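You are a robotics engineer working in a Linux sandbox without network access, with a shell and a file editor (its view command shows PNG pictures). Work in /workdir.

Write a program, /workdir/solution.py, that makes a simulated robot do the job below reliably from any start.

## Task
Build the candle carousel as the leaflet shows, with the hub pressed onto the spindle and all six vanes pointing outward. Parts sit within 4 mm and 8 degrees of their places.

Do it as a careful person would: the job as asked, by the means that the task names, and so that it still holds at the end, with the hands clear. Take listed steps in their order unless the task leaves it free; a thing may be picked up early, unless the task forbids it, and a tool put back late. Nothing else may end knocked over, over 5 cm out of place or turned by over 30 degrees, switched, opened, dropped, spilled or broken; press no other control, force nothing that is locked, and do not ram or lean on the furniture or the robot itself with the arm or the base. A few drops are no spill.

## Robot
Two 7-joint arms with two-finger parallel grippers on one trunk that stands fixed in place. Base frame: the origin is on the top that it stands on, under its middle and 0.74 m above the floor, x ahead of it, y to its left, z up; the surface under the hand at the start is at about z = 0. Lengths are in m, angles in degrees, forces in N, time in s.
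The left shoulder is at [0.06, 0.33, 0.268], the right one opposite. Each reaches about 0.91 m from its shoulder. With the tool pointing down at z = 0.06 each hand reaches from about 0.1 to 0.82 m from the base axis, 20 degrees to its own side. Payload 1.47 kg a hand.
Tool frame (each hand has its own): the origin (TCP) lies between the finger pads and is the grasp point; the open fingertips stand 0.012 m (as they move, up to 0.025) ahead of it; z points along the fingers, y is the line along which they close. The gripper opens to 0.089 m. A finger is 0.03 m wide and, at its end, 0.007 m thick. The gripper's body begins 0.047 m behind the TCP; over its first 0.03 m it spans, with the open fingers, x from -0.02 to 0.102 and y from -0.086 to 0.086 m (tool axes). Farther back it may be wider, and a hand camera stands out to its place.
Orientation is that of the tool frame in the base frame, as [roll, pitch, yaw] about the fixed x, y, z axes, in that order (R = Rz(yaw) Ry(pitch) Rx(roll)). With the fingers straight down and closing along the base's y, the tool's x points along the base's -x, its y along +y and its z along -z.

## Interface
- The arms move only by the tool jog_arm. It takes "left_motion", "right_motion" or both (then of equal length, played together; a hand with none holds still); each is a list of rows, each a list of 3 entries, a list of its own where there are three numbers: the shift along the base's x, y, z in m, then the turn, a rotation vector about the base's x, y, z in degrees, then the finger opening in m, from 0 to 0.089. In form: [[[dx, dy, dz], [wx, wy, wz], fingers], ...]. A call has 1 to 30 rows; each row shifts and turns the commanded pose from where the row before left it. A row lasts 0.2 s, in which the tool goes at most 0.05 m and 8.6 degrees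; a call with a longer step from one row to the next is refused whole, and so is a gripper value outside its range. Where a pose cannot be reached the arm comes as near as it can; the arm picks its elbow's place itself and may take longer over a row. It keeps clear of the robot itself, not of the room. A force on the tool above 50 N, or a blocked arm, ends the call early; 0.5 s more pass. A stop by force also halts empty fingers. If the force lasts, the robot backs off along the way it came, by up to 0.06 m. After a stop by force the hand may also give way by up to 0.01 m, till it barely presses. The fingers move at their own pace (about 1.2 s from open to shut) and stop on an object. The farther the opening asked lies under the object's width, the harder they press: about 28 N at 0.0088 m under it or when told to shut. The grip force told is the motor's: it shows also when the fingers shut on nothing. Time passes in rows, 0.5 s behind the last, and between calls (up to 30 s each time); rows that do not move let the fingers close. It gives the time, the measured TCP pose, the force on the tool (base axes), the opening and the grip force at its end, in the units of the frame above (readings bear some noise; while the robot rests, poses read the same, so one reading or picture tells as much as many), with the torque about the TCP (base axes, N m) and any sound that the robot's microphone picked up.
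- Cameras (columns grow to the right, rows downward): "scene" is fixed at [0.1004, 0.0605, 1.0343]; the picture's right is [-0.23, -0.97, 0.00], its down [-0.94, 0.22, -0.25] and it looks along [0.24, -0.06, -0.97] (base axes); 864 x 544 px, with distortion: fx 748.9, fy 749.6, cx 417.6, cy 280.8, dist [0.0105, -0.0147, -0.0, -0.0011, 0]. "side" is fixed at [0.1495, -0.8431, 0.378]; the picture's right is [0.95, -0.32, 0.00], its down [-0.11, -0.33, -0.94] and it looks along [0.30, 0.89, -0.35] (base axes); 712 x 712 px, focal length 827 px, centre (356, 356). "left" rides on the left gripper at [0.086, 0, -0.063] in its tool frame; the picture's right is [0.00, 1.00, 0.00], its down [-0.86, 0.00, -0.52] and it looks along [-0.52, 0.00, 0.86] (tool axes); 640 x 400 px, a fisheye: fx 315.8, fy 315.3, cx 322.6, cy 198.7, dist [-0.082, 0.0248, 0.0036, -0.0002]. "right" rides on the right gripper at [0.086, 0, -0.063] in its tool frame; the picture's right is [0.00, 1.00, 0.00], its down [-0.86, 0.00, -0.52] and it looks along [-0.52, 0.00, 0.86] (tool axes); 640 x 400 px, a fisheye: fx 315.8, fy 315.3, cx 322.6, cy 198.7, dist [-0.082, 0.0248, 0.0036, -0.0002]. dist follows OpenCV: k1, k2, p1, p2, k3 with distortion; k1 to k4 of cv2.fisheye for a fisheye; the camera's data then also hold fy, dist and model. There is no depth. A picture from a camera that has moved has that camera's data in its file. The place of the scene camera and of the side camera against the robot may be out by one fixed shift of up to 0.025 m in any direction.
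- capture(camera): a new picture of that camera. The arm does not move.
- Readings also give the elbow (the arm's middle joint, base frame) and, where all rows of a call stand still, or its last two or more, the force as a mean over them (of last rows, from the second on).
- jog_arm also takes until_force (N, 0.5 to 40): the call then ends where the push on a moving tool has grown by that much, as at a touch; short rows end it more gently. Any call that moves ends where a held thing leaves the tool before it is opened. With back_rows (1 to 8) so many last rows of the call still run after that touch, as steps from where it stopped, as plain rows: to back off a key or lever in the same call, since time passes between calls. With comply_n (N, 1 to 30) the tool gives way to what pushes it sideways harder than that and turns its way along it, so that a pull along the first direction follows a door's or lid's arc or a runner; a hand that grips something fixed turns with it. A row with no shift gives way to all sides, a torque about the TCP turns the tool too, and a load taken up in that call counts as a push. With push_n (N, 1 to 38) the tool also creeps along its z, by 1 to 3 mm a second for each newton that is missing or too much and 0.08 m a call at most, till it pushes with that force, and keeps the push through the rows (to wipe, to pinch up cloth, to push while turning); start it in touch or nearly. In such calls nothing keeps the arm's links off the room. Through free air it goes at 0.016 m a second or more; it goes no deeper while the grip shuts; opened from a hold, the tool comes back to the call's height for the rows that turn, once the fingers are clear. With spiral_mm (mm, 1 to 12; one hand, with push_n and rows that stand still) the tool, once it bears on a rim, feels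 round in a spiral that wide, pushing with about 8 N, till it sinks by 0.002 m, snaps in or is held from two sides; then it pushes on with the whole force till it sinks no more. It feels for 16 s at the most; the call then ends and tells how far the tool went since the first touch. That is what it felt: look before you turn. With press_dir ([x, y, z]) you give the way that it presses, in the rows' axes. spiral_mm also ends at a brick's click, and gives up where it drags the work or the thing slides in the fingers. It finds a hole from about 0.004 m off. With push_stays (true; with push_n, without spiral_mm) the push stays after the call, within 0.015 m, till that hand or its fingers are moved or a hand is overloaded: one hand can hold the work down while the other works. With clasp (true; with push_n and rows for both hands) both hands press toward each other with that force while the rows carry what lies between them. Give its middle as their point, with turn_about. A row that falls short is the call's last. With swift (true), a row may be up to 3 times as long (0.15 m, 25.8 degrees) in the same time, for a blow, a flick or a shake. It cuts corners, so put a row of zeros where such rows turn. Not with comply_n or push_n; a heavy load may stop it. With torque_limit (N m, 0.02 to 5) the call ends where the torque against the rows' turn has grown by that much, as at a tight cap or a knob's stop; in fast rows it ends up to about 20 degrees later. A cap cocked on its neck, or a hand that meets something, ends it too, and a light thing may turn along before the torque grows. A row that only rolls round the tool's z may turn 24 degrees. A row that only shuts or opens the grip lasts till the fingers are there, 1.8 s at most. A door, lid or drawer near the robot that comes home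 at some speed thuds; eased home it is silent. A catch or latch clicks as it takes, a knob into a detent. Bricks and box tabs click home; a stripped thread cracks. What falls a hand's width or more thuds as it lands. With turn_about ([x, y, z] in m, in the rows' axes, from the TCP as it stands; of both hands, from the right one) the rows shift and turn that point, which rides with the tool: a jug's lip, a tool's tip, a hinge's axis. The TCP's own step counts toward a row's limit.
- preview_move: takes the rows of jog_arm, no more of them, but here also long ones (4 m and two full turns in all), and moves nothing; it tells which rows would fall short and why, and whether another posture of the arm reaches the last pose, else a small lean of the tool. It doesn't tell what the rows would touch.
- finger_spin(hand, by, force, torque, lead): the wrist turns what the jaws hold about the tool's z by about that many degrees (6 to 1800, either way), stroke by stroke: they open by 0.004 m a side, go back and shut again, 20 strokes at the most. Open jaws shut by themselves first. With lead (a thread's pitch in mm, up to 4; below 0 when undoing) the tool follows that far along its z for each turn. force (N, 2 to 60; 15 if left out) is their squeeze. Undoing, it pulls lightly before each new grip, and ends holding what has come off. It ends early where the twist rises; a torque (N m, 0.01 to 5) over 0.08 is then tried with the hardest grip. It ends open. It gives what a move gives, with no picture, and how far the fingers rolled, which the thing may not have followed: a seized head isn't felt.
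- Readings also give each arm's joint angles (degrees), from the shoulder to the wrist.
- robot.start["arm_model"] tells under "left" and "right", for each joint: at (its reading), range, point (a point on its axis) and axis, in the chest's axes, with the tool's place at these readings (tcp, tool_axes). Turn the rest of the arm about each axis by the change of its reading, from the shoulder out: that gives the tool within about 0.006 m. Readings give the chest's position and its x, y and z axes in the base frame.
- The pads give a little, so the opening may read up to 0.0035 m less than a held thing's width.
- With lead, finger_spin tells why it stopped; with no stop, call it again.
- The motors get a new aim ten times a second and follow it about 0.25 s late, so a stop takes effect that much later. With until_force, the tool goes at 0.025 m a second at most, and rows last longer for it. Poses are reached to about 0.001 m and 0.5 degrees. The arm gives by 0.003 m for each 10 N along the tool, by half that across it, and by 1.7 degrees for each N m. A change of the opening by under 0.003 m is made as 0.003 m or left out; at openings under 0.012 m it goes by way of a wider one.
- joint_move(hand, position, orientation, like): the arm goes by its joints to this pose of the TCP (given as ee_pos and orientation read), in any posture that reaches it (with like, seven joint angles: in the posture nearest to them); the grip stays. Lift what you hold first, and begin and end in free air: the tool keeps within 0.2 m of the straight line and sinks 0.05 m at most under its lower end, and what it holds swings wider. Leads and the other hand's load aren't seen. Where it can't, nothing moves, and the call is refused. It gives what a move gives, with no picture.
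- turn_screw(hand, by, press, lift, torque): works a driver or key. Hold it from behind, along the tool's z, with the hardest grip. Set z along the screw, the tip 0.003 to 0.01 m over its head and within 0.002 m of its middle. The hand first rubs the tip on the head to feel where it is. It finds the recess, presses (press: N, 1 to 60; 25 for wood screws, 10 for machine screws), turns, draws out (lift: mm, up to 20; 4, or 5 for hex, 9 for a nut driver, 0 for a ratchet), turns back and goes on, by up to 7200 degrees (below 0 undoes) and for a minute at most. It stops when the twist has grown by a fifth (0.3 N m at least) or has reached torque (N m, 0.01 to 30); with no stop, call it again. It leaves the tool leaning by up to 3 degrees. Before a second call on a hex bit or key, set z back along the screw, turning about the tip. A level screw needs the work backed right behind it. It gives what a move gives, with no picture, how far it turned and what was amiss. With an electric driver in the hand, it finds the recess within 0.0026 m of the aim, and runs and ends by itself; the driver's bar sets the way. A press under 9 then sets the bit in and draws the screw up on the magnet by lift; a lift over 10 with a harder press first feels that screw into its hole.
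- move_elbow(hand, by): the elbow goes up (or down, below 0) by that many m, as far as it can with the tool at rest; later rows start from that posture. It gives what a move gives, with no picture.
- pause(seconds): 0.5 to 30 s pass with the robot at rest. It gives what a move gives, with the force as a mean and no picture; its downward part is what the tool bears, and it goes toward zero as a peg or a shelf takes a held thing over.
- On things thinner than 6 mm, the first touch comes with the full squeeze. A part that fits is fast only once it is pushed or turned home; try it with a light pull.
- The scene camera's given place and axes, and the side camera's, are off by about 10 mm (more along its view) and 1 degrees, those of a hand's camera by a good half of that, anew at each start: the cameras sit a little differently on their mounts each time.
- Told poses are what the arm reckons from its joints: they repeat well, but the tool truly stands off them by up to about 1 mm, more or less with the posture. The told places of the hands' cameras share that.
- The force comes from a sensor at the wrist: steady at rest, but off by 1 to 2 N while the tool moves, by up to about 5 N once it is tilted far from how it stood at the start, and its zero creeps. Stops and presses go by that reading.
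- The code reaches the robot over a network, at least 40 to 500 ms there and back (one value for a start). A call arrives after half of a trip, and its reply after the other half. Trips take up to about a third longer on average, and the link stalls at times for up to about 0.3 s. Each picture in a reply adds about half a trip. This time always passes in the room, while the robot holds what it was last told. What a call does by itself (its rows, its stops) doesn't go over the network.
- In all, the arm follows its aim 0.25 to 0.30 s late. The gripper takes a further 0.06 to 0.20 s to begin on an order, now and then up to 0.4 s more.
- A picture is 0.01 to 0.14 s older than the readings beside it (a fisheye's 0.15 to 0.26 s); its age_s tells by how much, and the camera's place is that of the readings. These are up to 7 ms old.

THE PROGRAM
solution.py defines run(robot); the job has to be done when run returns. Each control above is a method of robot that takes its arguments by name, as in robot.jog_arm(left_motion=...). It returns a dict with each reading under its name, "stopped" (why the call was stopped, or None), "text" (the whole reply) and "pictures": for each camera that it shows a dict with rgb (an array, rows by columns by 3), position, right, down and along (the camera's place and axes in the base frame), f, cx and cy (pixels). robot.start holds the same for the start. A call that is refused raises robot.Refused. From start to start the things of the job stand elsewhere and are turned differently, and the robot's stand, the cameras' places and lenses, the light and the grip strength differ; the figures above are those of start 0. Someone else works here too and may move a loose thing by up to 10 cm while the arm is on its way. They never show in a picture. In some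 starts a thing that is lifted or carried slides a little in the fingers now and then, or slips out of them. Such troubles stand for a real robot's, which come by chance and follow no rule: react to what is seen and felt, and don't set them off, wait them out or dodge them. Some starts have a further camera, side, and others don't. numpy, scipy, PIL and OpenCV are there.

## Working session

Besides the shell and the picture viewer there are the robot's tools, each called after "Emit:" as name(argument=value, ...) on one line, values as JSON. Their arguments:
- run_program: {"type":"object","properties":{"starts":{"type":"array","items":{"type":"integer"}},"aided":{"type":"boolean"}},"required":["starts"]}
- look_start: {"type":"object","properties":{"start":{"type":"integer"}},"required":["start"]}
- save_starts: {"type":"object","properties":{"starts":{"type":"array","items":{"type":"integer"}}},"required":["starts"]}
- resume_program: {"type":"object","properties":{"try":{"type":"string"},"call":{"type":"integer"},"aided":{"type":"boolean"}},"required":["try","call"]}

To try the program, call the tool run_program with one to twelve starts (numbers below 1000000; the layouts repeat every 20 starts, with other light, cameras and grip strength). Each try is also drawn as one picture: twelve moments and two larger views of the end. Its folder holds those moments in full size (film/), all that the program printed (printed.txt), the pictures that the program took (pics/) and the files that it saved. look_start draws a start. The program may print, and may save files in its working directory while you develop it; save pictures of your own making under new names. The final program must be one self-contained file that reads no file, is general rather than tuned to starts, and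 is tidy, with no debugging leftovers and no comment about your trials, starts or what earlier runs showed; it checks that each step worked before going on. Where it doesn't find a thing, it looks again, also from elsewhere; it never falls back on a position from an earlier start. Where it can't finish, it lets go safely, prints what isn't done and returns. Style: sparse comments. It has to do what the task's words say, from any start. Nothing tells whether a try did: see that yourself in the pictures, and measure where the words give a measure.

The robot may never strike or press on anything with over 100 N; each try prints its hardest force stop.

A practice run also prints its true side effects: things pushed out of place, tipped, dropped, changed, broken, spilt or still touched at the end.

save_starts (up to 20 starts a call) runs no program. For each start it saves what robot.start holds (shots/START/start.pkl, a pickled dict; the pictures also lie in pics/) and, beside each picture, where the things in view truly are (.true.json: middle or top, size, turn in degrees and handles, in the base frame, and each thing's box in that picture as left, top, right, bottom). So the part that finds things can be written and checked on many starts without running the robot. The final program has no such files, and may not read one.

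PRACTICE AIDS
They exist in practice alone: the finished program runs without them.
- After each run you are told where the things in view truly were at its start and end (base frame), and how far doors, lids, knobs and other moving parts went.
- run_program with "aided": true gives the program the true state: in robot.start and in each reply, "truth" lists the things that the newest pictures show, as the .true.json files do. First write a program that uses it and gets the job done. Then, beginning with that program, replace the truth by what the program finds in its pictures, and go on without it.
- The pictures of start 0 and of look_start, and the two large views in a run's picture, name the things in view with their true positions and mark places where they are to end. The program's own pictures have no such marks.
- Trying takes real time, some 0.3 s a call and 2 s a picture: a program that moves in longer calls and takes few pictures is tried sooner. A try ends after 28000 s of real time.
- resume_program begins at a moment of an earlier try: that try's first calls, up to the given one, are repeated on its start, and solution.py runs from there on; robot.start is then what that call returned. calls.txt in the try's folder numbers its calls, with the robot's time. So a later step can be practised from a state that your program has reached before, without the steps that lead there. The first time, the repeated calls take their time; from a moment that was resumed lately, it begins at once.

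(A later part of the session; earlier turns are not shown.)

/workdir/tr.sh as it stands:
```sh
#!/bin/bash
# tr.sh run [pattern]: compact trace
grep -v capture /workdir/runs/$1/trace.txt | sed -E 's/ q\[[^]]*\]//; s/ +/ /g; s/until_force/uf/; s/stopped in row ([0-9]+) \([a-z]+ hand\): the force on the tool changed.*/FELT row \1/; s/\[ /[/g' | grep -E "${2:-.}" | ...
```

```bash
cd /workdir; f(){ W=${3:-190} ./tr.sh 022_start$1 | sed -E 's/ x \[[^]]*\]//' | $2; }; echo 151; f 151 "grep -m2 -B8 fingers.met" | tail -19; echo 152; f 152 "grep -m1 -B8 fingers.met"; echo 155;  f 155 "grep -m1 -B8 fingers.met"
```

```text
151
 #266 preview right hand would fall short: row 9, 10, 11, 12, 13, 14, 15, 16, 17, 18, 19 (row 9: the arm would meet the other arm; short by 0.033 m and 0.0 degrees; another posture of the ar
 #267 preview right hand would fall short: row 10, 11, 12, 13, 14, 15, 16, 17, 18, 19, 20 (row 10: the arm would meet the other arm; short by 0.03 m and 0.0 degrees; another posture of the a
 plan spindle left cost 0.69 [83.52 163.15 28.62] yaw 3.5 lean [3.59 -58.76] [317.91 -16.74 191.19] yaw 1.0 lean [-0.79 45.03]
 #271 t437 jog l 24r p[82.9 163.6 84.2] o[179.8 -59. 17.8] F[-0.2 0.7 -0.2] gap 30.4/0 e0.42 
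 spindle: score 0.55 n 63 [266.05 173.91 53.51] yaw 3.5 lean [-4.57 74.24] TRUE[-0.7 0.4 -2.1] yaw -84.0 tilt 103
 #273 t438 jog l 4r p[82.5 162.7 61.8] o[179.7 -60.5 3.8] F[-0.2 0.1 -0.5] gap 30.4/0 e0.42 
 #274 t441 jog l 9r {'uf': 8} p[82.3 162.5 25.5] o[179.8 -60.6 3.7] F[-0.8 0.1 0.8] gap 30.4/0 e0.41 FELT row 9
 #275 t443 jog l 6r p[82.4 162.4 65. ] o[179.7 -60.5 3.8] F[-0.2 0.2 -0.5] gap 30.4/0 e0.42 
Setback: the fingers met something on their way to the spindle
--
 seated pillar: score 0.86 n 295 [300.5 -78.49 6.45] yaw -58.9 lean [0.03 -0.12] [0.27 0.43 -0.25 0.05 -0.14 0. ] TRUE[0.3 0.5 -1.1] yaw -149.0 tilt 0
CHECKPOINT 318
 plan spindle left cost 1.14 [82.43 163.09 26.95] yaw 3.3 lean [3.37 -58.35] [318.03 -16.53 191.33] yaw 1.1 lean [-0.85 45.02]
 #322 t516 jog l 30r p[83.1 162.5 81.7] o[179.9 -58.4 17.6] F[0.1 0.7 0. ] gap 29.7/0 e0.42 
 spindle: score 0.60 n 69 [269.07 173.57 52.74] yaw 3.4 lean [-4.39 73.28] TRUE[2.8 0.3 -4.7] yaw -84.0 tilt 103
 #324 t518 jog l 4r p[85.5 162. 57.8] o[-179.9 -61.6 3.5] F[0. 0.2 -0.4] gap 29.9/0 e0.41 
 #325 t521 jog l 9r {'uf': 8} p[85.7 161.6 25.1] o[-180. -61.6 3.6] F[-0.8 0.3 1. ] gap 29.9/0 e0.41 FELT row 9
 #326 t523 jog l 6r p[86. 162. 65.2] o[-179.9 -61.5 3.6] F[0. 0.2 -0.3] gap 29.7/0 e0.42 
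Setback: the fingers met something on their way to the spindle
152
CHECKPOINT 155
 plan spindle right cost 0.90 [448.23 -40.15 30.65] yaw 112.3 lean [40.51 16.61] [323.01 -16.6 185.35] yaw -3.3 lean [3.39 59.89]
 #157 t254 jog l 14r p[390.6 480.6 359.6] o[179.8 0. -49.9] F[0.5 -0.2 -0.1] gap 88.8/0 e0.56 
 #161 t260 jog r 22r p[449.9 -40.3 86.6] o[179.9 -43.8 56.1] F[0.2 -0.7 -0.7] gap 30.4/0 e0.55 
 spindle: score 0.58 n 57 [378.68 125.82 52.11] yaw 112.1 lean [-68.4 -27.68] TRUE[-2.7 0.9 -4.6] yaw 173.0 tilt 103
 #163 t263 jog r 10r p[445.7 -38.6 61.7] o[179.9 -46.4 112.2] F[-0.2 -0.9 -0.8] gap 30.4/0 e0.52 
 #164 t265 jog r 9r {'uf': 8} p[446.5 -38.6 27.9] o[-180. -46.4 112.1] F[0.3 -1.3 0. ] gap 30.4/0 e0.50 FELT row 9
 #165 t267 jog r 6r p[445.8 -38.6 67.6] o[179.9 -46.3 112.1] F[0. -0.8 -0.9] gap 30.4/0 e0.52 
Setback: the fingers met something on their way to the spindle
155
 tracked spindle: score 0.60 n 188 [409.99 370.13 51.45] yaw 17.3 lean [57.57 50.98] TRUE[-2. 1.3 0.5] yaw 56.0 tilt 103
CHECKPOINT 385
 plan spindle left cost 0.86 [283.27 513.23 23.88] yaw -48.5 lean [-54.73 -48.47] [369.64 -5.03 198.28] yaw 54.7 lean [-24.51 17.36]
 #389 t620 jog l 15r p[283.8 513.1 79.7] o[179.9 -73. -20.6] F[0.1 -0.4 0. ] gap 29.5/0 e0.30 
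 spindle: score 0.76 n 65 [410.04 369.34 50.87] yaw -48.6 lean [57.86 50.99] TRUE[-1.9 0.8 0.3] yaw 56.0 tilt 103
 #391 t622 jog l 7r p[283.8 513.1 64.4] o[179.5 -73. -48.1] F[-0.3 -0.6 0. ] gap 29.5/0 e0.28 
 #392 t625 jog l 9r {'uf': 8} p[283.9 512.6 34. ] o[-179.1 -72.9 -49.5] F[-0.3 -0.6 0.8] gap 29.5/0 e0.27 FELT row 9
 #393 t627 jog l 5r p[283.7 512.5 73.8] o[-179.5 -72.9 -49.2] F[-0.1 -0.7 0. ] gap 29.5/0 e0.29 
Setback: the fingers met something on their way to the spindle
```

```bash
cd /workdir; python3 - <<'E'
import cv2,glob,numpy as np
ims=[cv2.imread(sorted(glob.glob(f'/workdir/runs/022_start{s}/pics/*scene.png'))[-1]) for s in (148,151,152,153,154,155)]
ims=[cv2.resize(i,None,fx=.58,fy=.58,interpolation=cv2.INTER_AREA) for i in ims]
cv2.imwrite('/workdir/v/s.png',np.vstack([np.hstack(ims[:3]),np.hstack(ims[3:])]))
E
```

```text
(no output)
```

View /workdir/v/s.png

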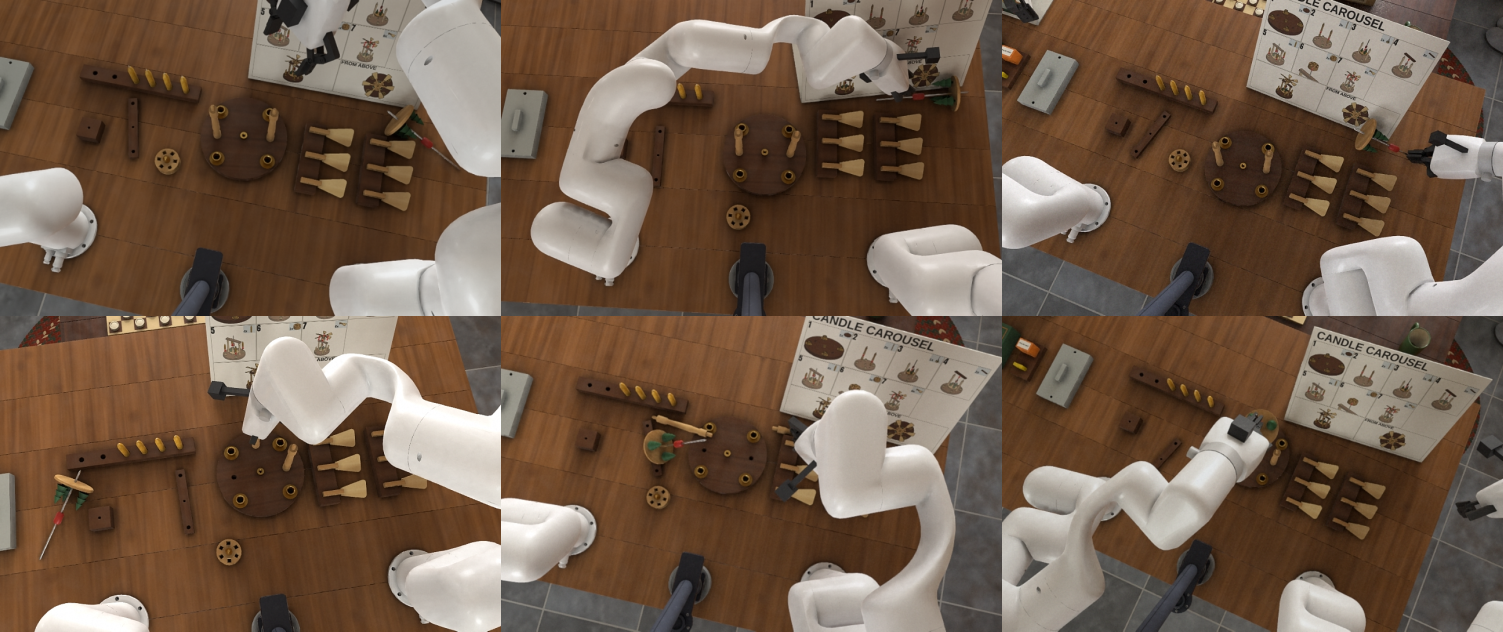

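```bash
cd /workdir; wc -l src/*.py dev/shim.py; cat src/d_arm.py
```

```text
  205 src/a_core.py
  266 src/b_parts.py
  228 src/c_vision.py
  157 src/d_arm.py
  175 src/e_world.py
  715 src/f_job.py
  168 dev/shim.py
 1914 total


# ---------------------------------------------------------------- the arms

class Trouble(Exception):
    """A move or a step did not go as planned."""


class NoWay(Trouble):
    """A move was not begun, as the arm cannot make it."""


def split(T):
    """A tool's turn as its lean from straight down (a rotation vector) and its yaw."""
    tilt = swing(-Z, T[:3, 2])
    return tilt, heading(turn(-tilt) @ -T[:3, 0])


def tool_at(position, yaw, tilt=(0, 0, 0)):
    return frame(position, turn(tilt) @ turn(Z * yaw) @ DOWN)


def backed(T, distance):
    """A tool pose drawn back as steeply upward as the fingers allow around a part."""
    return frame(unit(Z - T[2, 1] * T[:3, 1]) * distance) @ T


def viewpoint(target, distance, yaw, slope):
    """The tool pose whose camera looks at a target along a heading, sloping so far from straight down."""
    axes = turn(Z * yaw) @ turn(Y * (22 - slope)) @ DOWN
    return frame(target - distance * turn(Z * yaw) @ turn(Y * -slope) @ -Z - axes @ MOUNT[:3, 3], axes)


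class Arm:
    def __init__(self, robot, side):
        self.robot, self.side, self.sign = robot, side, 1 if side == 'left' else -1
        self.shoulder = np.array([0.06, 0.33 * self.sign, 0.268])
        self.home = tool_at([0.39, 0.48 * self.sign, 0.36], 130 * self.sign)
        self.told_mount, self.fix, self.slack, self.calibrated = MOUNT, frame(), np.zeros(6), False
        self.load, self.grip, self.taken, self.heard = None, None, None, ''
        self.read(robot.start)
        self.opening, self.aim = min(self.gap, 89), self.reading

    def read(self, reply):
        axes = Rotation.from_euler('xyz', reply[self.side + '_orientation'], degrees=True).as_matrix()
        self.reading = frame(reply[self.side + '_ee_pos'], axes)
        self.gap = reply[self.side + '_finger_gap'] / MM
        self.force = np.array(reply[self.side + '_wrist_force'])
        self.joints = reply[self.side + '_joint angles']
        self.heard += str(reply.get('heard') or '')

    @property
    def pose(self):
        return shifted(self.reading, self.slack)

    def look(self):
        shot = Shot(self.robot.capture(camera=self.side)['pictures'][self.side], self.reading, self.gap)
        shot.correct(self.told_mount, self.fix)
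        self.slack = offset(self.reading, shot.tool)
        return shot

    def wrist(self, T):
        return apply(T, Z * -0.247) - self.shoulder

    def links(self, T):
        """Balls about the wrist joint, which swings with the elbow beside the tool's axis, and about the lower forearm."""
        ahead = unit(self.wrist(T) * [1, 1, 0])
        beside = 76 * unit(np.cross(np.cross(Z, ahead), T[:3, 2]))
        points = [turn(T[:3, 2] * a) @ beside for a in (0, -55, 55)] + [beside + (Z - ahead) * step for step in (50, 100)]
        return balls(points + (self.shoulder + self.wrist(T)) / MM, 65)

    def room(self, T, boxes, obstacles):
        """How near the hand and the forearm come to the obstacles. The arm itself keeps its links off the robot."""
        return min(clearance(T, boxes, obstacles), gap_between(self.links(T), obstacles[obstacles[:, 0] > 0.1]))

    def twist(self, T):
        """About how far the last joint is wound, from 0 to 360 degrees."""
        return self.sign * (split(T)[1] - heading(self.wrist(T))) % 360

    def strain(self, T):
        """Zero for an easy pose, one at the edge of the arm's reach."""
        reach = np.linalg.norm(self.wrist(T))
        return max(0, (0.30 - reach) / 0.07, (reach - 0.58) / 0.08, (abs(self.twist(T) - 180) - 120) / 46)

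    def between(self, A, B, step=0.04):
        """Poses from A to B, with the hand turning the way that its last joint allows."""
        (tilt_a, yaw_a), (tilt_b, yaw_b) = split(A), split(B)
        yaw = wrap(yaw_b - yaw_a)
        if abs(yaw) > 25:
            yaw = self.sign * (self.twist(B) - self.twist(A)) + wrap(heading(self.wrist(B)) - heading(self.wrist(A)))
        count = int(np.ceil(max(apart(A, B) / step, np.hypot(yaw, np.linalg.norm(tilt_b - tilt_a)) / 8, 1)))
        return [tool_at(A[:3, 3] + s * (B[:3, 3] - A[:3, 3]), yaw_a + s * yaw, tilt_a + s * (tilt_b - tilt_a))
                for s in np.arange(1, count + 1) / count]

    def path(self, keys):
        return [T for A, B in zip(keys, keys[1:]) if np.abs(offset(A, B)).max() > 0.1 for T in self.between(A, B) + [B]]

    def rows(self, poses):
        goals = [shifted(T, -self.slack) for T in poses]
        return [[(B[:3, 3] - A[:3, 3]).tolist(), turn_of(B[:3, :3] @ A[:3, :3].T).tolist(), float(self.opening * MM)]
                for A, B in zip([self.aim] + goals, goals)]

    def reaches(self, keys):
        """Whether the arm could go on from its present posture through these poses."""
        poses = self.path(keys) or keys
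        rows = self.rows(poses[::-int(np.ceil(len(poses) / 30))][::-1])
        return 'fall short' not in self.robot.preview_move(**{self.side + '_motion': rows})['text']

    def play(self, poses, **options):
        """Goes through the poses; true if a force that was asked for ended the move."""
        rows = self.rows(poses)
        for first in range(0, len(rows), 30):
            reply = self.robot.jog_arm(**{self.side + '_motion': rows[first:first + 30]}, **options)
            self.read(reply)
            goal = shifted(poses[:first + 30][-1], -self.slack)
            miss = offset(goal, self.reading)
            if reply['stopped'] or 'out of reach' in reply['text'] and np.abs(miss).max() > 2:
                self.aim = self.reading
                if 'as much as was asked' in (reply['stopped'] or ''):
                    return True
                raise Trouble(reply['stopped'] or f'the {self.side} arm fell short')
        # The arm rests a little off its aim each time, so only part of a small miss is corrected.
        share = 0 if options or np.linalg.norm(self.force) > 2.5 else 0.4 if np.abs(miss).max() < 1.8 else 1
        self.aim = shifted(goal, share * miss)
        return False

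    @property
    def aimed(self):
        return shifted(self.aim, self.slack)

    def go(self, goal, step=0.04):
        self.play(self.between(self.aimed, goal, step) + [goal])

    def feel(self, goal, force, step=1.5 * MM):
        return self.play(self.between(self.aimed, goal, step), until_force=force)

    def open(self, opening):
        self.opening = opening
        self.play([self.aimed])

    def wait(self, seconds):
        self.read(self.robot.pause(seconds=seconds))

    def grips(self, kind):
        return max(0.35 * kind.width, kind.squeeze + 0.7) < self.gap < kind.width + 1.5

    def ease(self):
        """Lifts the elbow, and turns the shoulder back if it has flipped over toward its stop."""
        if abs(self.joints[2]) > 35:
            self.read(self.robot.move_elbow(hand=self.side, by=0.3))
        if abs(self.joints[2]) > 90:
            first, second, third, *others = self.joints
            angles = Rotation.from_matrix(self.aim[:3, :3]).as_euler('xyz', degrees=True)
            with contextlib.suppress(self.robot.Refused):
                self.read(self.robot.joint_move(hand=self.side, position=self.aim[:3, 3].tolist(), orientation=angles.tolist(),
                                                like=[wrap(first + 180), -second, wrap(third + 180), *others]))
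                self.aim = self.reading
```

```bash
cd /workdir; sed -n 1,420p src/f_job.py
```

```text
# ---------------------------------------------------------------- moving about and looking

RACKS, TALLEST = 32 * MM, 255 * MM
COUNTS = {Base: 1, Spindle: 1, Vane: 6, Hub: 1, Bridge: 1, Taper: 4, Pillar: 2}
OVERVIEW = [(0.3, 0.0, 260, 15), (0.28, 0.2, 190, 22), (0.33, 0.3, 100, 25), (0.35, 0.25, 35, 22)]
FURTHER = [(0.48, 0.05, 310, 30), (0.16, 0.1, 200, 35), (0.2, 0.5, 140, 30), (0.45, 0.48, 75, 30)]
FALLEN = (3, 3, 1, 1.5, 1.5, 3)


class Seat:
    def __init__(self, kind, support, at, yaw=0):
        self.kind, self.support, self.place = kind, support, frame(np.array(at) * MM) @ spin(yaw)

    @property
    def pose(self):
        return self.support.pose @ self.place

    def nearest(self, pose):
        """The seated pose that is turned most like the given one."""
        yaw = heading((inverse(self.pose) @ pose)[:3, 0])
        return self.pose @ spin(yaw if self.kind.notch < 180 else yaw - wrap(yaw, self.kind.notch))

    def bears(self, pose):
        miss = offset(self.nearest(pose), pose)
        return np.linalg.norm(miss[:3]) < 8 and miss[2] < 3 and np.linalg.norm(miss[3:]) < 7


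class Bench:
    """The two arms and what is known of the parts on the table."""

    def __init__(self, robot):
        self.robot = robot
        self.arms = [Arm(robot, 'left'), Arm(robot, 'right')]
        self.things = [Thing(kind) for kind, count in COUNTS.items() for _ in range(count)]
        self.base, self.spindle, self.hub = (self.all(kind)[0] for kind in (Base, Spindle, Hub))
        self.failures, self.racks = [], []

    def all(self, kind):
        return [thing for thing in self.things if thing.kind is kind]

    def known(self, *without):
        return [thing for thing in self.things if thing.known and thing not in without]

    def lost(self, kind=None):
        return [thing for thing in self.things if thing.lost and kind in (None, thing.kind)]

    def obstacles(self, *without):
        return np.vstack([KEEP_OUT] + [thing.room() for thing in self.known(*without)])

    def around(self, thing):
        """What the hand has to miss when it takes a part."""
        return np.vstack([self.obstacles(thing)] + self.racks * thing.fallen)

    def solids(self, *without):
        return [solid for thing in self.known(*without) for solid in placed(thing.kind.solids, thing.pose)]

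    def cost(self, arm, tool, gap, obstacles):
        """How tight and how awkward a pose is, and whether one like it has failed before."""
        boxes = hand_boxes(gap)
        room = min(arm.room(tool, boxes, obstacles), *(clearance(raised(tool, h), boxes, obstacles) for h in (0.02, 0.04)))
        low = min(lowest(tool, boxes), arm.links(tool)[0, 2] - 0.1)
        strain = max(arm.strain(tool), arm.strain(raised(tool, 0.06)))
        failed = sum(other is arm and np.abs(offset(T, tool)).max() < 25 for other, T in self.failures)
        tight = max(0, 1 - room / 0.025) ** 2 + 300 * max(0, 0.006 - min(room, headroom(tool, boxes, obstacles)))
        return strain ** 2 + 5 * max(0, strain - 0.8) + tight + 3000 * max(0, -low) + 0.6 * failed

    def route(self, arm, lead, goal, gap, load=None, grip=None):
        """Key poses of the lowest free way that the arm can follow, from the end of the lead to over the goal."""
        obstacles, boxes, start = self.obstacles(load), hand_boxes(gap), lead[-1]
        floor, previews = TALLEST if self.base.lost else RACKS, 0

        def room(T):
            least = min(arm.room(T, boxes, obstacles), lowest(T, boxes) - floor)
            if load:
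                least = min(least, gap_between(load.room(T @ grip), obstacles), bottom(load.kind, T @ grip) - floor)
            return least

        for margin in (14 * MM, 6 * MM) if headroom(goal, boxes, obstacles) > 0 else ():
            for height in np.arange(min(start[2, 3], goal[2, 3]), 0.49, 0.015):
                A, B = (raised(T, max(0, height - T[2, 3])) for T in (start, goal))
                if min(room(A), room(B)) < margin:
                    continue
                middle = [0.36, (A[1, 3] + B[1, 3]) / 2, max(A[2, 3], B[2, 3])]
                for keys in ([A, B], [A, frame(A[:3, 3], B[:3, :3]), B], [A, frame(B[:3, 3], A[:3, :3]), B],
                             [A, frame(middle, A[:3, :3]), frame(middle, B[:3, :3]), B]):
                    ease = max(1.3, arm.strain(A), arm.strain(B)) + 0.01
                    if previews < 8 and all(room(T) > margin and arm.strain(T) < ease
                                            for P, Q in zip(keys, keys[1:]) for T in arm.between(P, Q, 0.012)):
                        previews += 1
                        if arm.reaches(lead + keys + [goal]):
                            return lead + keys
        raise NoWay(f'the {arm.side} arm has no free way')

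    def travel(self, arm, goal, down=True):
        keys = self.route(arm, [arm.aimed], goal, max(arm.gap, arm.opening), arm.load, arm.grip)
        arm.play(arm.path(keys + [goal] * down) or [arm.aimed])

    def park(self, arm):
        if apart(arm.pose, arm.home) > 0.02:
            self.travel(arm, arm.home)
        arm.ease()

    def use(self, arm):
        """Gets the other arm out of the way, and eases this one if its posture has wandered far."""
        for other in self.arms:
            if other is not arm or abs(arm.joints[2]) > 75:
                self.park(other)

    def pictures(self, arm, choices):
        """A picture for each list of poses, from the first of them that the arm can reach."""
        shots = []
        for poses in choices:
            for T in poses:
                try:
                    self.travel(arm, T)
                except NoWay:
                    continue
                shots.append(arm.look())
                break
        if not shots:
            raise NoWay(f'the {arm.side} camera cannot be brought into place')
        return shots

    def overview(self, arm, places):
        self.use(arm)
        arm.opening = 89
        return self.pictures(arm, [[viewpoint(np.array([x, y * arm.sign, 0]), 0.42, yaw * arm.sign, slope)] for x, y, yaw, slope in places])

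    def views(self, arm, target, distance, slope, headings):
        """Pictures of a place, each taken along a heading or as near to it as is easy."""
        obstacles, choices = self.obstacles(), []
        for yaw in headings:
            ways = [(a, viewpoint(target, distance, yaw * arm.sign + a, slope)) for a in range(-60, 61, 15)]
            ways.sort(key=lambda way: self.cost(arm, way[1], arm.opening, obstacles) + (way[0] / 50) ** 2)
            choices.append([T for _, T in ways[:3]])
        return self.pictures(arm, sorted(choices, key=lambda poses: arm.twist(poses[0]), reverse=arm.twist(arm.pose) > 180))

    def calibrate(self, arm, shots):
        """Finds how the arm's camera sits on the hand, and corrects the pictures by it."""
        def adopt(x):
            arm.fix = nudge(x)
            for shot in shots:
                shot.correct(arm.told_mount, arm.fix)

        arm.told_mount = told_mount(shots)
        adopt(np.zeros(6))
        rough = max((fix_by_fingers(shot) for shot in shots[:2]), key=lambda fit: fit.count)
        dbg('fingers', rough, offset(MOUNT, arm.told_mount))  #dev
        adopt(rough.x)
        score, base = search(shots, Base.marks, Base.rests[0], Base.turns, *TABLE, count=1, cell=3 * MM)[0]
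        if score < 0.35:
            raise Trouble('the base is not in sight')
        close = []
        for yaw, slope, opening in ((20, 30, 89), (130, 12, 45), (240, 30, 24)):
            arm.opening = opening
            arm.go(viewpoint(base[:3, 3] + Z * 0.02, 0.22, yaw * arm.sign, slope), 0.045)
            close.append(arm.look())
        arm.opening = 89
        arm.go(raised(arm.pose, arm.home[2, 3] - arm.pose[2, 3]), 0.045)
        base = match(Base, base, close[:1], Base.spread, reaches=(10, 6, 4, 2)).pose
        fit = fix_by_base(close + shots[:1], base, rough.x)
        dbg('calibration', fit, score)  #dev
        if fit.score < 0.7:
            raise Trouble('the pictures of the base do not agree')
        adopt(fit.x)
        arm.calibrated = True

    def fit(self, thing, shots, spread=None):
        others = self.solids(thing, *(arm.load for arm in self.arms))
        others += [solid for arm in self.arms if arm.load for solid in placed(arm.load.kind.solids, arm.pose @ arm.grip)]
        if thing.seat:
            others += placed(thing.kind.plugs, thing.pose)
        elif thing.kind.rack and not thing.fallen:
            others.append(post((0, 30), (thing.kind.rack, 30), thing.pose[:2, 3] / MM))
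        shots = sorted(shots, key=lambda shot: apart(shot.pose, thing.pose))[:4]
        return match(thing.kind, thing.settled(), shots, spread or (FALLEN if thing.fallen else thing.kind.spread), others)

    def confirm(self, thing, shots, spread=None):
        """Measures a part anew, or notes that it is no longer where it was."""
        fit = self.fit(thing, shots, spread)
        dbg(thing.kind.name, fit, true_error(thing.kind, fit.pose))  #dev
        if fit.score < (0.3 if thing is self.base or thing.seat else 0.45):
            thing.lose()
        else:
            thing.put(fit.pose)
        return not thing.lost

    def recheck(self, thing, shots, spread=None):
        if not self.confirm(thing, shots, spread):
            raise Trouble(f'the {thing.kind.name} is not where it was')

    def survey(self, shots):
        """Searches the pictures for parts that stand on the table and, the first time, in their racks."""
        for kind in [kind for kind in COUNTS if self.lost(kind) and not (kind.rack and self.racks)]:
            found, probe = [], Thing(kind)
            for rest in kind.rests:
                for score, pose in search(shots, kind.marks, rest, kind.turns, *TABLE, COUNTS[kind] + 4, kind.cell * MM):
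                    probe.lay(pose)
                    if gap_between(probe.room(), self.obstacles()) > -8 * MM:
                        fit = self.fit(probe, shots)
                        found.append((fit.score + score, fit.score, pose, fit.pose))
            for total, score, rest, pose in sorted(found, key=lambda entry: -entry[0]):
                if score > 0.5 and total > 0.9 and self.lost(kind) and gap_between(probe.room(pose), self.obstacles()) > -6 * MM:
                    thing = self.lost(kind)[0]
                    if kind is Base and pose[:3, 0] @ thing.pose[:3, 0] < 0:
                        pose = pose @ spin(180)
                    thing.lay(rest)
                    thing.put(pose)
                    self.racks += [balls(circle(12, kind.rack - 12, pose[:2, 3] / MM, 6), 12)] * bool(kind.rack)
                    dbg(f'found {kind.name} {total:.2f} {score:.2f}', thing.pose, true_error(kind, pose))  #dev

    def make_out(self, kind, pose, shots):
        """The best match of a part that lies about at a pose, whichever side of it is up."""
        def merit(fit):
            return fit.merit() + 8 * min(0, bottom(kind, fit.pose) / MM + 3)

        others, opposite = self.solids(self.base), kind.flips[len(kind.flips) // 2]
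        fits = [match(kind, pose @ flip, shots, (6, 6, 6, 10, 10, 10), others, (10, 7, 4, 2.5)) for flip in kind.flips]
        poses = [fit.pose for fit in sorted(fits, key=merit)[-3:]]
        return max((match(kind, T, shots, (4, 4, 4, 6, 6, 6), others) for T in poses + [poses[-1] @ opposite]), key=merit)

    def traces(self, kind, shots):
        """Matches of a part that may lie anyhow, best first."""
        light = np.vstack([KEEP_OUT] + [thing.room() for thing in self.known(self.base, *self.all(Bridge))])
        shots, found = [shot.without(light) for shot in shots], []
        starts = [entry for rest in kind.falls + kind.rests for entry in search(shots, kind.trail, rest, range(0, 360, 10), *WIDE, 6, 4 * MM)]
        for _, pose in sorted(starts, key=lambda entry: -entry[0])[:14]:
            near = sorted(shots, key=lambda shot: shot.remoteness(middle(kind, pose)))[:4]
            pose = climb(near, kind.trail, pose, (8, 7, 6, 5, 4, 3, 2, 1.5))
            if all(np.linalg.norm(middle(kind, pose) - middle(kind, fit.pose)) > 0.01 or fit.score < 0.6 for fit in found):
                found.append(self.make_out(kind, pose, near))
        return sorted((fit for fit in found if self.unclaimed(kind, fit.pose)), key=Fit.merit, reverse=True)

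    def unclaimed(self, kind, pose):
        return all(np.linalg.norm(middle(kind, pose) - middle(kind, thing.pose)) > 8 * MM for thing in self.known() if thing.kind is kind)

    def close_ups(self, target):
        for arm in sorted(self.arms, key=lambda arm: abs(np.linalg.norm(target - arm.shoulder) - 0.45)):
            with contextlib.suppress(NoWay):
                self.use(arm)
                arm.opening = 89
                return self.views(arm, target, 0.22, 25, (60, 180, 300))
        return []

    def track(self, thing, shots):
        """Looks for a part that has fallen, and measures from nearby how it lies."""
        kind = thing.kind
        for fit in self.traces(kind, shots)[:2]:
            dbg(f'trace {kind.name}', fit, true_error(kind, fit.pose))  #dev
            if fit.score < 0.45:
                break
            target = middle(kind, fit.pose)
            fit = self.make_out(kind, fit.pose, sorted(self.close_ups(target) + shots, key=lambda shot: shot.remoteness(target))[:3])
            dbg(f'tracked {kind.name}', fit, true_error(kind, fit.pose))  #dev
            if fit.score > 0.53 and self.unclaimed(kind, fit.pose):
                roll = heading(-fit.pose[2, :3]) if kind.slants else 0
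                return thing.lay(fit.pose @ spin(roll), fallen=True)


# ---------------------------------------------------------------- the job

ASIDE = [(0, 0), (0, 0), (1.2, 0), (-1.2, 0), (0, 1), (0, -1), (2.4, 0), (-2.4, 0), (0, 0)]
SIGHTING = {Bridge: (0.15, 0.15, 0.1, 0.02, 0.02, 0.1), Hub: (0.15, 0.15, 0.1, 0.02, 0.02, 0.1), Vane: (3, 3, 1, 0.7, 0.7, 8)}
SEATED = {Pillar: (0.3, 0.3, 0.4, 2, 2, 0), Spindle: (0.3, 0.3, 0.4, 2, 2, 0), Taper: (0.5, 0.5, 2, 2, 2, 0),
          Bridge: (1, 1, 2, 1, 1, 1), Hub: (1, 1, 2, 1, 1, 6), Vane: (1, 1, 2, 3, 3, 3)}
MISHAPS = 20


def centred(grip, hold):
    """The pose that a part takes in the tool's frame once the fingers have squared it up."""
    x = offset(frame(), grip @ hold)
    return nudge(x * [1, 0, 1, 0, 1, 0]) @ inverse(hold)


class Job(Bench):
    def __init__(self, robot):
        super().__init__(robot)
        self.presses, self.snapped, self.places = 0, False, OVERVIEW
        self.seats = ([Seat(Pillar, self.base, (x, 0, 7)) for x in (-62, 62)]
                      + [Seat(Spindle, self.base, (0, 0, 6)), Seat(Bridge, self.base, (0, 0, 166))]
                      + [Seat(Taper, self.base, (*cup, 22)) for cup in Base.cups] + [Seat(Hub, self.base, (0, 0, 203))]
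                      + [Seat(Vane, self.hub, level(a) * Hub.socket + Z * Hub.top, a) for a in range(0, 360, 60)])

    def occupant(self, seat):
        return next((thing for thing in self.things if thing.seat is seat), None)

    def empty(self):
        return [seat for seat in self.seats if not self.occupant(seat)]

    def locked(self, thing):
        """Whether a part that was put on later holds this one in its place."""
        cover = {Pillar: Bridge, Spindle: Bridge, Bridge: Hub}.get(thing.kind)
        return bool(self.all(cover)[0].seat) if cover else thing is self.hub and self.snapped

    def due(self):
        """The empty seats of the leaflet's next step."""
        empty = self.empty()
        return [seat for seat in empty if seat.kind is empty[0].kind]

    # ------------------------------------------------------------ planning

    def options(self, thing, seat):
        """Ways to bring a part to a seat: cost, arm, hold in the part's frame, the part's turn on the seat."""
        kind, turns = thing.kind, np.arange(0, 360, thing.kind.notch)
        if kind is Hub:
            # The right hand cannot turn to point straight away from its shoulder, so that way goes between two sockets.
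            turns = turns + heading(seat.pose[:3, 3] - self.arms[1].shoulder) + 30 - heading(seat.pose[:3, 0])
        obstacles, around = self.around(thing), self.obstacles(thing, seat.support, *[self.spindle] * (kind is Hub))
        for arm in self.arms:
            for rank, hold in enumerate(kind.holds + kind.slants * thing.fallen):
                picks = [(self.cost(arm, tool, kind.opening, obstacles) + 0.4 * overlap((tool @ MOUNT)[:3, 3], thing.room(), obstacles),
                          arm.twist(tool), a) for a in range(0, 360, kind.symmetry) for tool in [thing.pose @ spin(a) @ hold]]
                places = [(self.cost(arm, tool, kind.opening, around), arm.twist(tool), b)
                          for b in turns for tool in [seat.pose @ spin(b) @ hold]]
                cost, a, b = min((first + second + abs(before - after) / 1500, a, b)
                                 for first, before, a in picks for second, after, b in places)
                yield cost + 0.15 * rank + 0.15 * (apart(arm.pose, arm.home) < 0.02), thing, seat, arm, spin(a) @ hold, spin(b - a)

    def choose(self, seats):
        kind, support = seats[0].kind, seats[0].support
        free = [thing for thing in self.known() if thing.kind is kind and not thing.seat]
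        if not free:
            raise Trouble(f'a {kind.name} is missing')
        free = sorted((thing for thing in free if thing.fallen), key=lambda thing: -middle(kind, thing.pose)[2])[:1] or free
        pairs = [(0, thing, seat) for thing in free for seat in seats]
        if kind is Vane:
            # The wheel will overhang the nearest vanes, so they go first, to another side. A one-sided wheel tips the frame.
            stock = frame(np.mean([thing.pose[:3, 3] for thing in free], axis=0))
            free = sorted(free, key=lambda thing: apart(thing.pose, support.pose))[:2]
            seats = sorted(seats, key=lambda seat: apart(seat.pose, stock))
            weight = -sum(seat.place[:3, 0] for seat in seats)
            pairs = [(1.5 * i + 1.0 * (j < 2 and len(seats) > 4) + 4 * max(0, np.linalg.norm(weight + seat.place[:3, 0]) - 1), thing, seat)
                     for i, thing in enumerate(free) for j, seat in enumerate(seats)]
        return min(((cost + extra, *rest) for extra, thing, seat in pairs for cost, *rest in self.options(thing, seat)),
                   key=lambda option: option[0])

    def rehearse(self, arm, thing, hold, place):
        """Whether the arm can follow the whole way from taking a part to letting it go."""
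        pick = thing.pose @ hold
        if arm.room(pick, hand_boxes(thing.kind.opening), self.around(thing)) > -1.5 * MM:
            self.use(arm)
            with contextlib.suppress(NoWay):
                lead = self.route(arm, [arm.aimed], pick, thing.kind.opening) + [pick]
                self.route(arm, lead, place, thing.kind.width, thing, inverse(hold))
                return True
        self.failures += [(arm, pick), (arm, place)]
        return False

    def plan(self, seats):
        """The best way of the next step. A part on the table that no hold suits is laid out anew instead."""
        for _ in range(6):
            cost, thing, seat, arm, hold, turned = self.choose(seats)
            dbg(f'plan {thing.kind.name} {arm.side} cost {cost:.2f}', thing.pose @ hold, seat.pose @ turned @ hold)  #dev
            if thing.fallen and self.cost(arm, thing.pose @ hold, thing.kind.opening, self.around(thing)) > 3:
                break
            if self.rehearse(arm, thing, hold, seat.pose @ turned @ hold):
                return thing, seat, arm, hold, turned
        if thing.fallen or not thing.kind.rack:
            self.lay_out(thing)
        raise Trouble(f'no hand could bring the {thing.kind.name} to its place as it lay')

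    def layouts(self, thing):
        """Ways to lay a part on a free spot so that a hold suits it: cost, arm, pinch, the tool's pose there."""
        kind, obstacles = thing.kind, self.around(thing)
        picks = [(self.cost(arm, thing.pose @ pinch, kind.opening, obstacles) + short / 20, arm, pinch, tool)
                 for pinch in kind.pinches if clearance(pinch, hand_boxes(kind.opening)[3:], kind.room) > 0
                 for tool, short in [set_down(kind, pinch)] for arm in self.arms]
        spots = [np.array([x, y, 0, 0]) for x in np.arange(0.16, 0.49, 0.04) for y in np.arange(-0.44, 0.45, 0.04)]
        later = kind.falls[0] @ (kind.slants or kind.holds)[0]
        for first, arm, pinch, tool in sorted(picks, key=lambda pick: pick[0])[:4]:
            spots.sort(key=lambda spot: 0.3 * abs(np.linalg.norm(spot[:3] - arm.shoulder) - 0.45) - min(gap_between(spot[None], obstacles), 0.11))
            for T in (frame(spot[:3]) @ spin(a) for spot in spots[:10] for a in range(0, 360, 30)):
                pose = T @ tool @ inverse(pinch)
                again = frame(pose[:3, 3] * [1, 1, 0]) @ frame(axes=T[:3, :3]) @ later
                cost = (first + self.cost(arm, T @ tool, kind.opening, obstacles) + 100 * max(0, 0.03 - gap_between(thing.room(pose), obstacles))
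                        + min(self.cost(other, again, kind.opening, obstacles) for other in self.arms))
                yield cost, arm, pinch, T @ tool

    # ------------------------------------------------------------ handling

    def grasp(self, arm, thing, hold):
        kind = thing.kind
        arm.opening, over = kind.opening, backed(thing.pose @ hold, 0.055)
        # A first look from one side gives the depth that the look along the fingers cannot.
        obstacles = self.around(thing)
        sides = [(a, frame(over[:3, 3], turn(Z * a) @ over[:3, :3])) for a in range(-56, 57, 14) if 0 < arm.twist(over) + arm.sign * a < 360]
        self.travel(arm, min(sides, key=lambda side: self.cost(arm, side[1], kind.opening, obstacles) - abs(side[0]) / 50)[1])
        first = arm.look()
        self.recheck(thing, [first])
        arm.go(backed(thing.pose @ hold, 0.04))
        if arm.feel(thing.pose @ hold, 8, 5 * MM) and apart(arm.pose, thing.pose @ hold) > 3 * MM:
            arm.go(backed(arm.aimed, 0.04), 0.01)
            raise Trouble(f'the fingers met something on their way to the {kind.name}')
        self.recheck(thing, [first, arm.look()])
        if apart(arm.pose, thing.pose @ hold) > 1.5 * MM:
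            arm.go(thing.pose @ hold)
        arm.open(kind.squeeze)
        if not arm.grips(kind):
            raise Trouble(f'the fingers missed the {kind.name}')

    def take(self, arm, thing, hold):
        self.grasp(arm, thing, hold)
        arm.load = thing
        arm.grip = arm.taken = centred(inverse(arm.pose) @ thing.pose, hold)
        arm.go(raised(arm.aimed, 0.03), 0.01)

    def sight(self, arm, seat=None):
        """Measures the held part and what it goes onto in one picture."""
        kind, shot = arm.load.kind, arm.look()
        fit = match_held(kind, arm.taken, shot, self.solids(arm.load))
        dbg(('slid ' if fit.slid else 'held ') + kind.name, fit, true_error(kind, shot.tool @ fit.pose))  #dev
        if not arm.grips(kind):
            raise Trouble(f'the {kind.name} has left the fingers')
        arm.grip = fit.pose
        if fit.slid:
            arm.taken = fit.pose
        if seat:
            self.recheck(seat.support, [shot], SIGHTING.get(kind))
```

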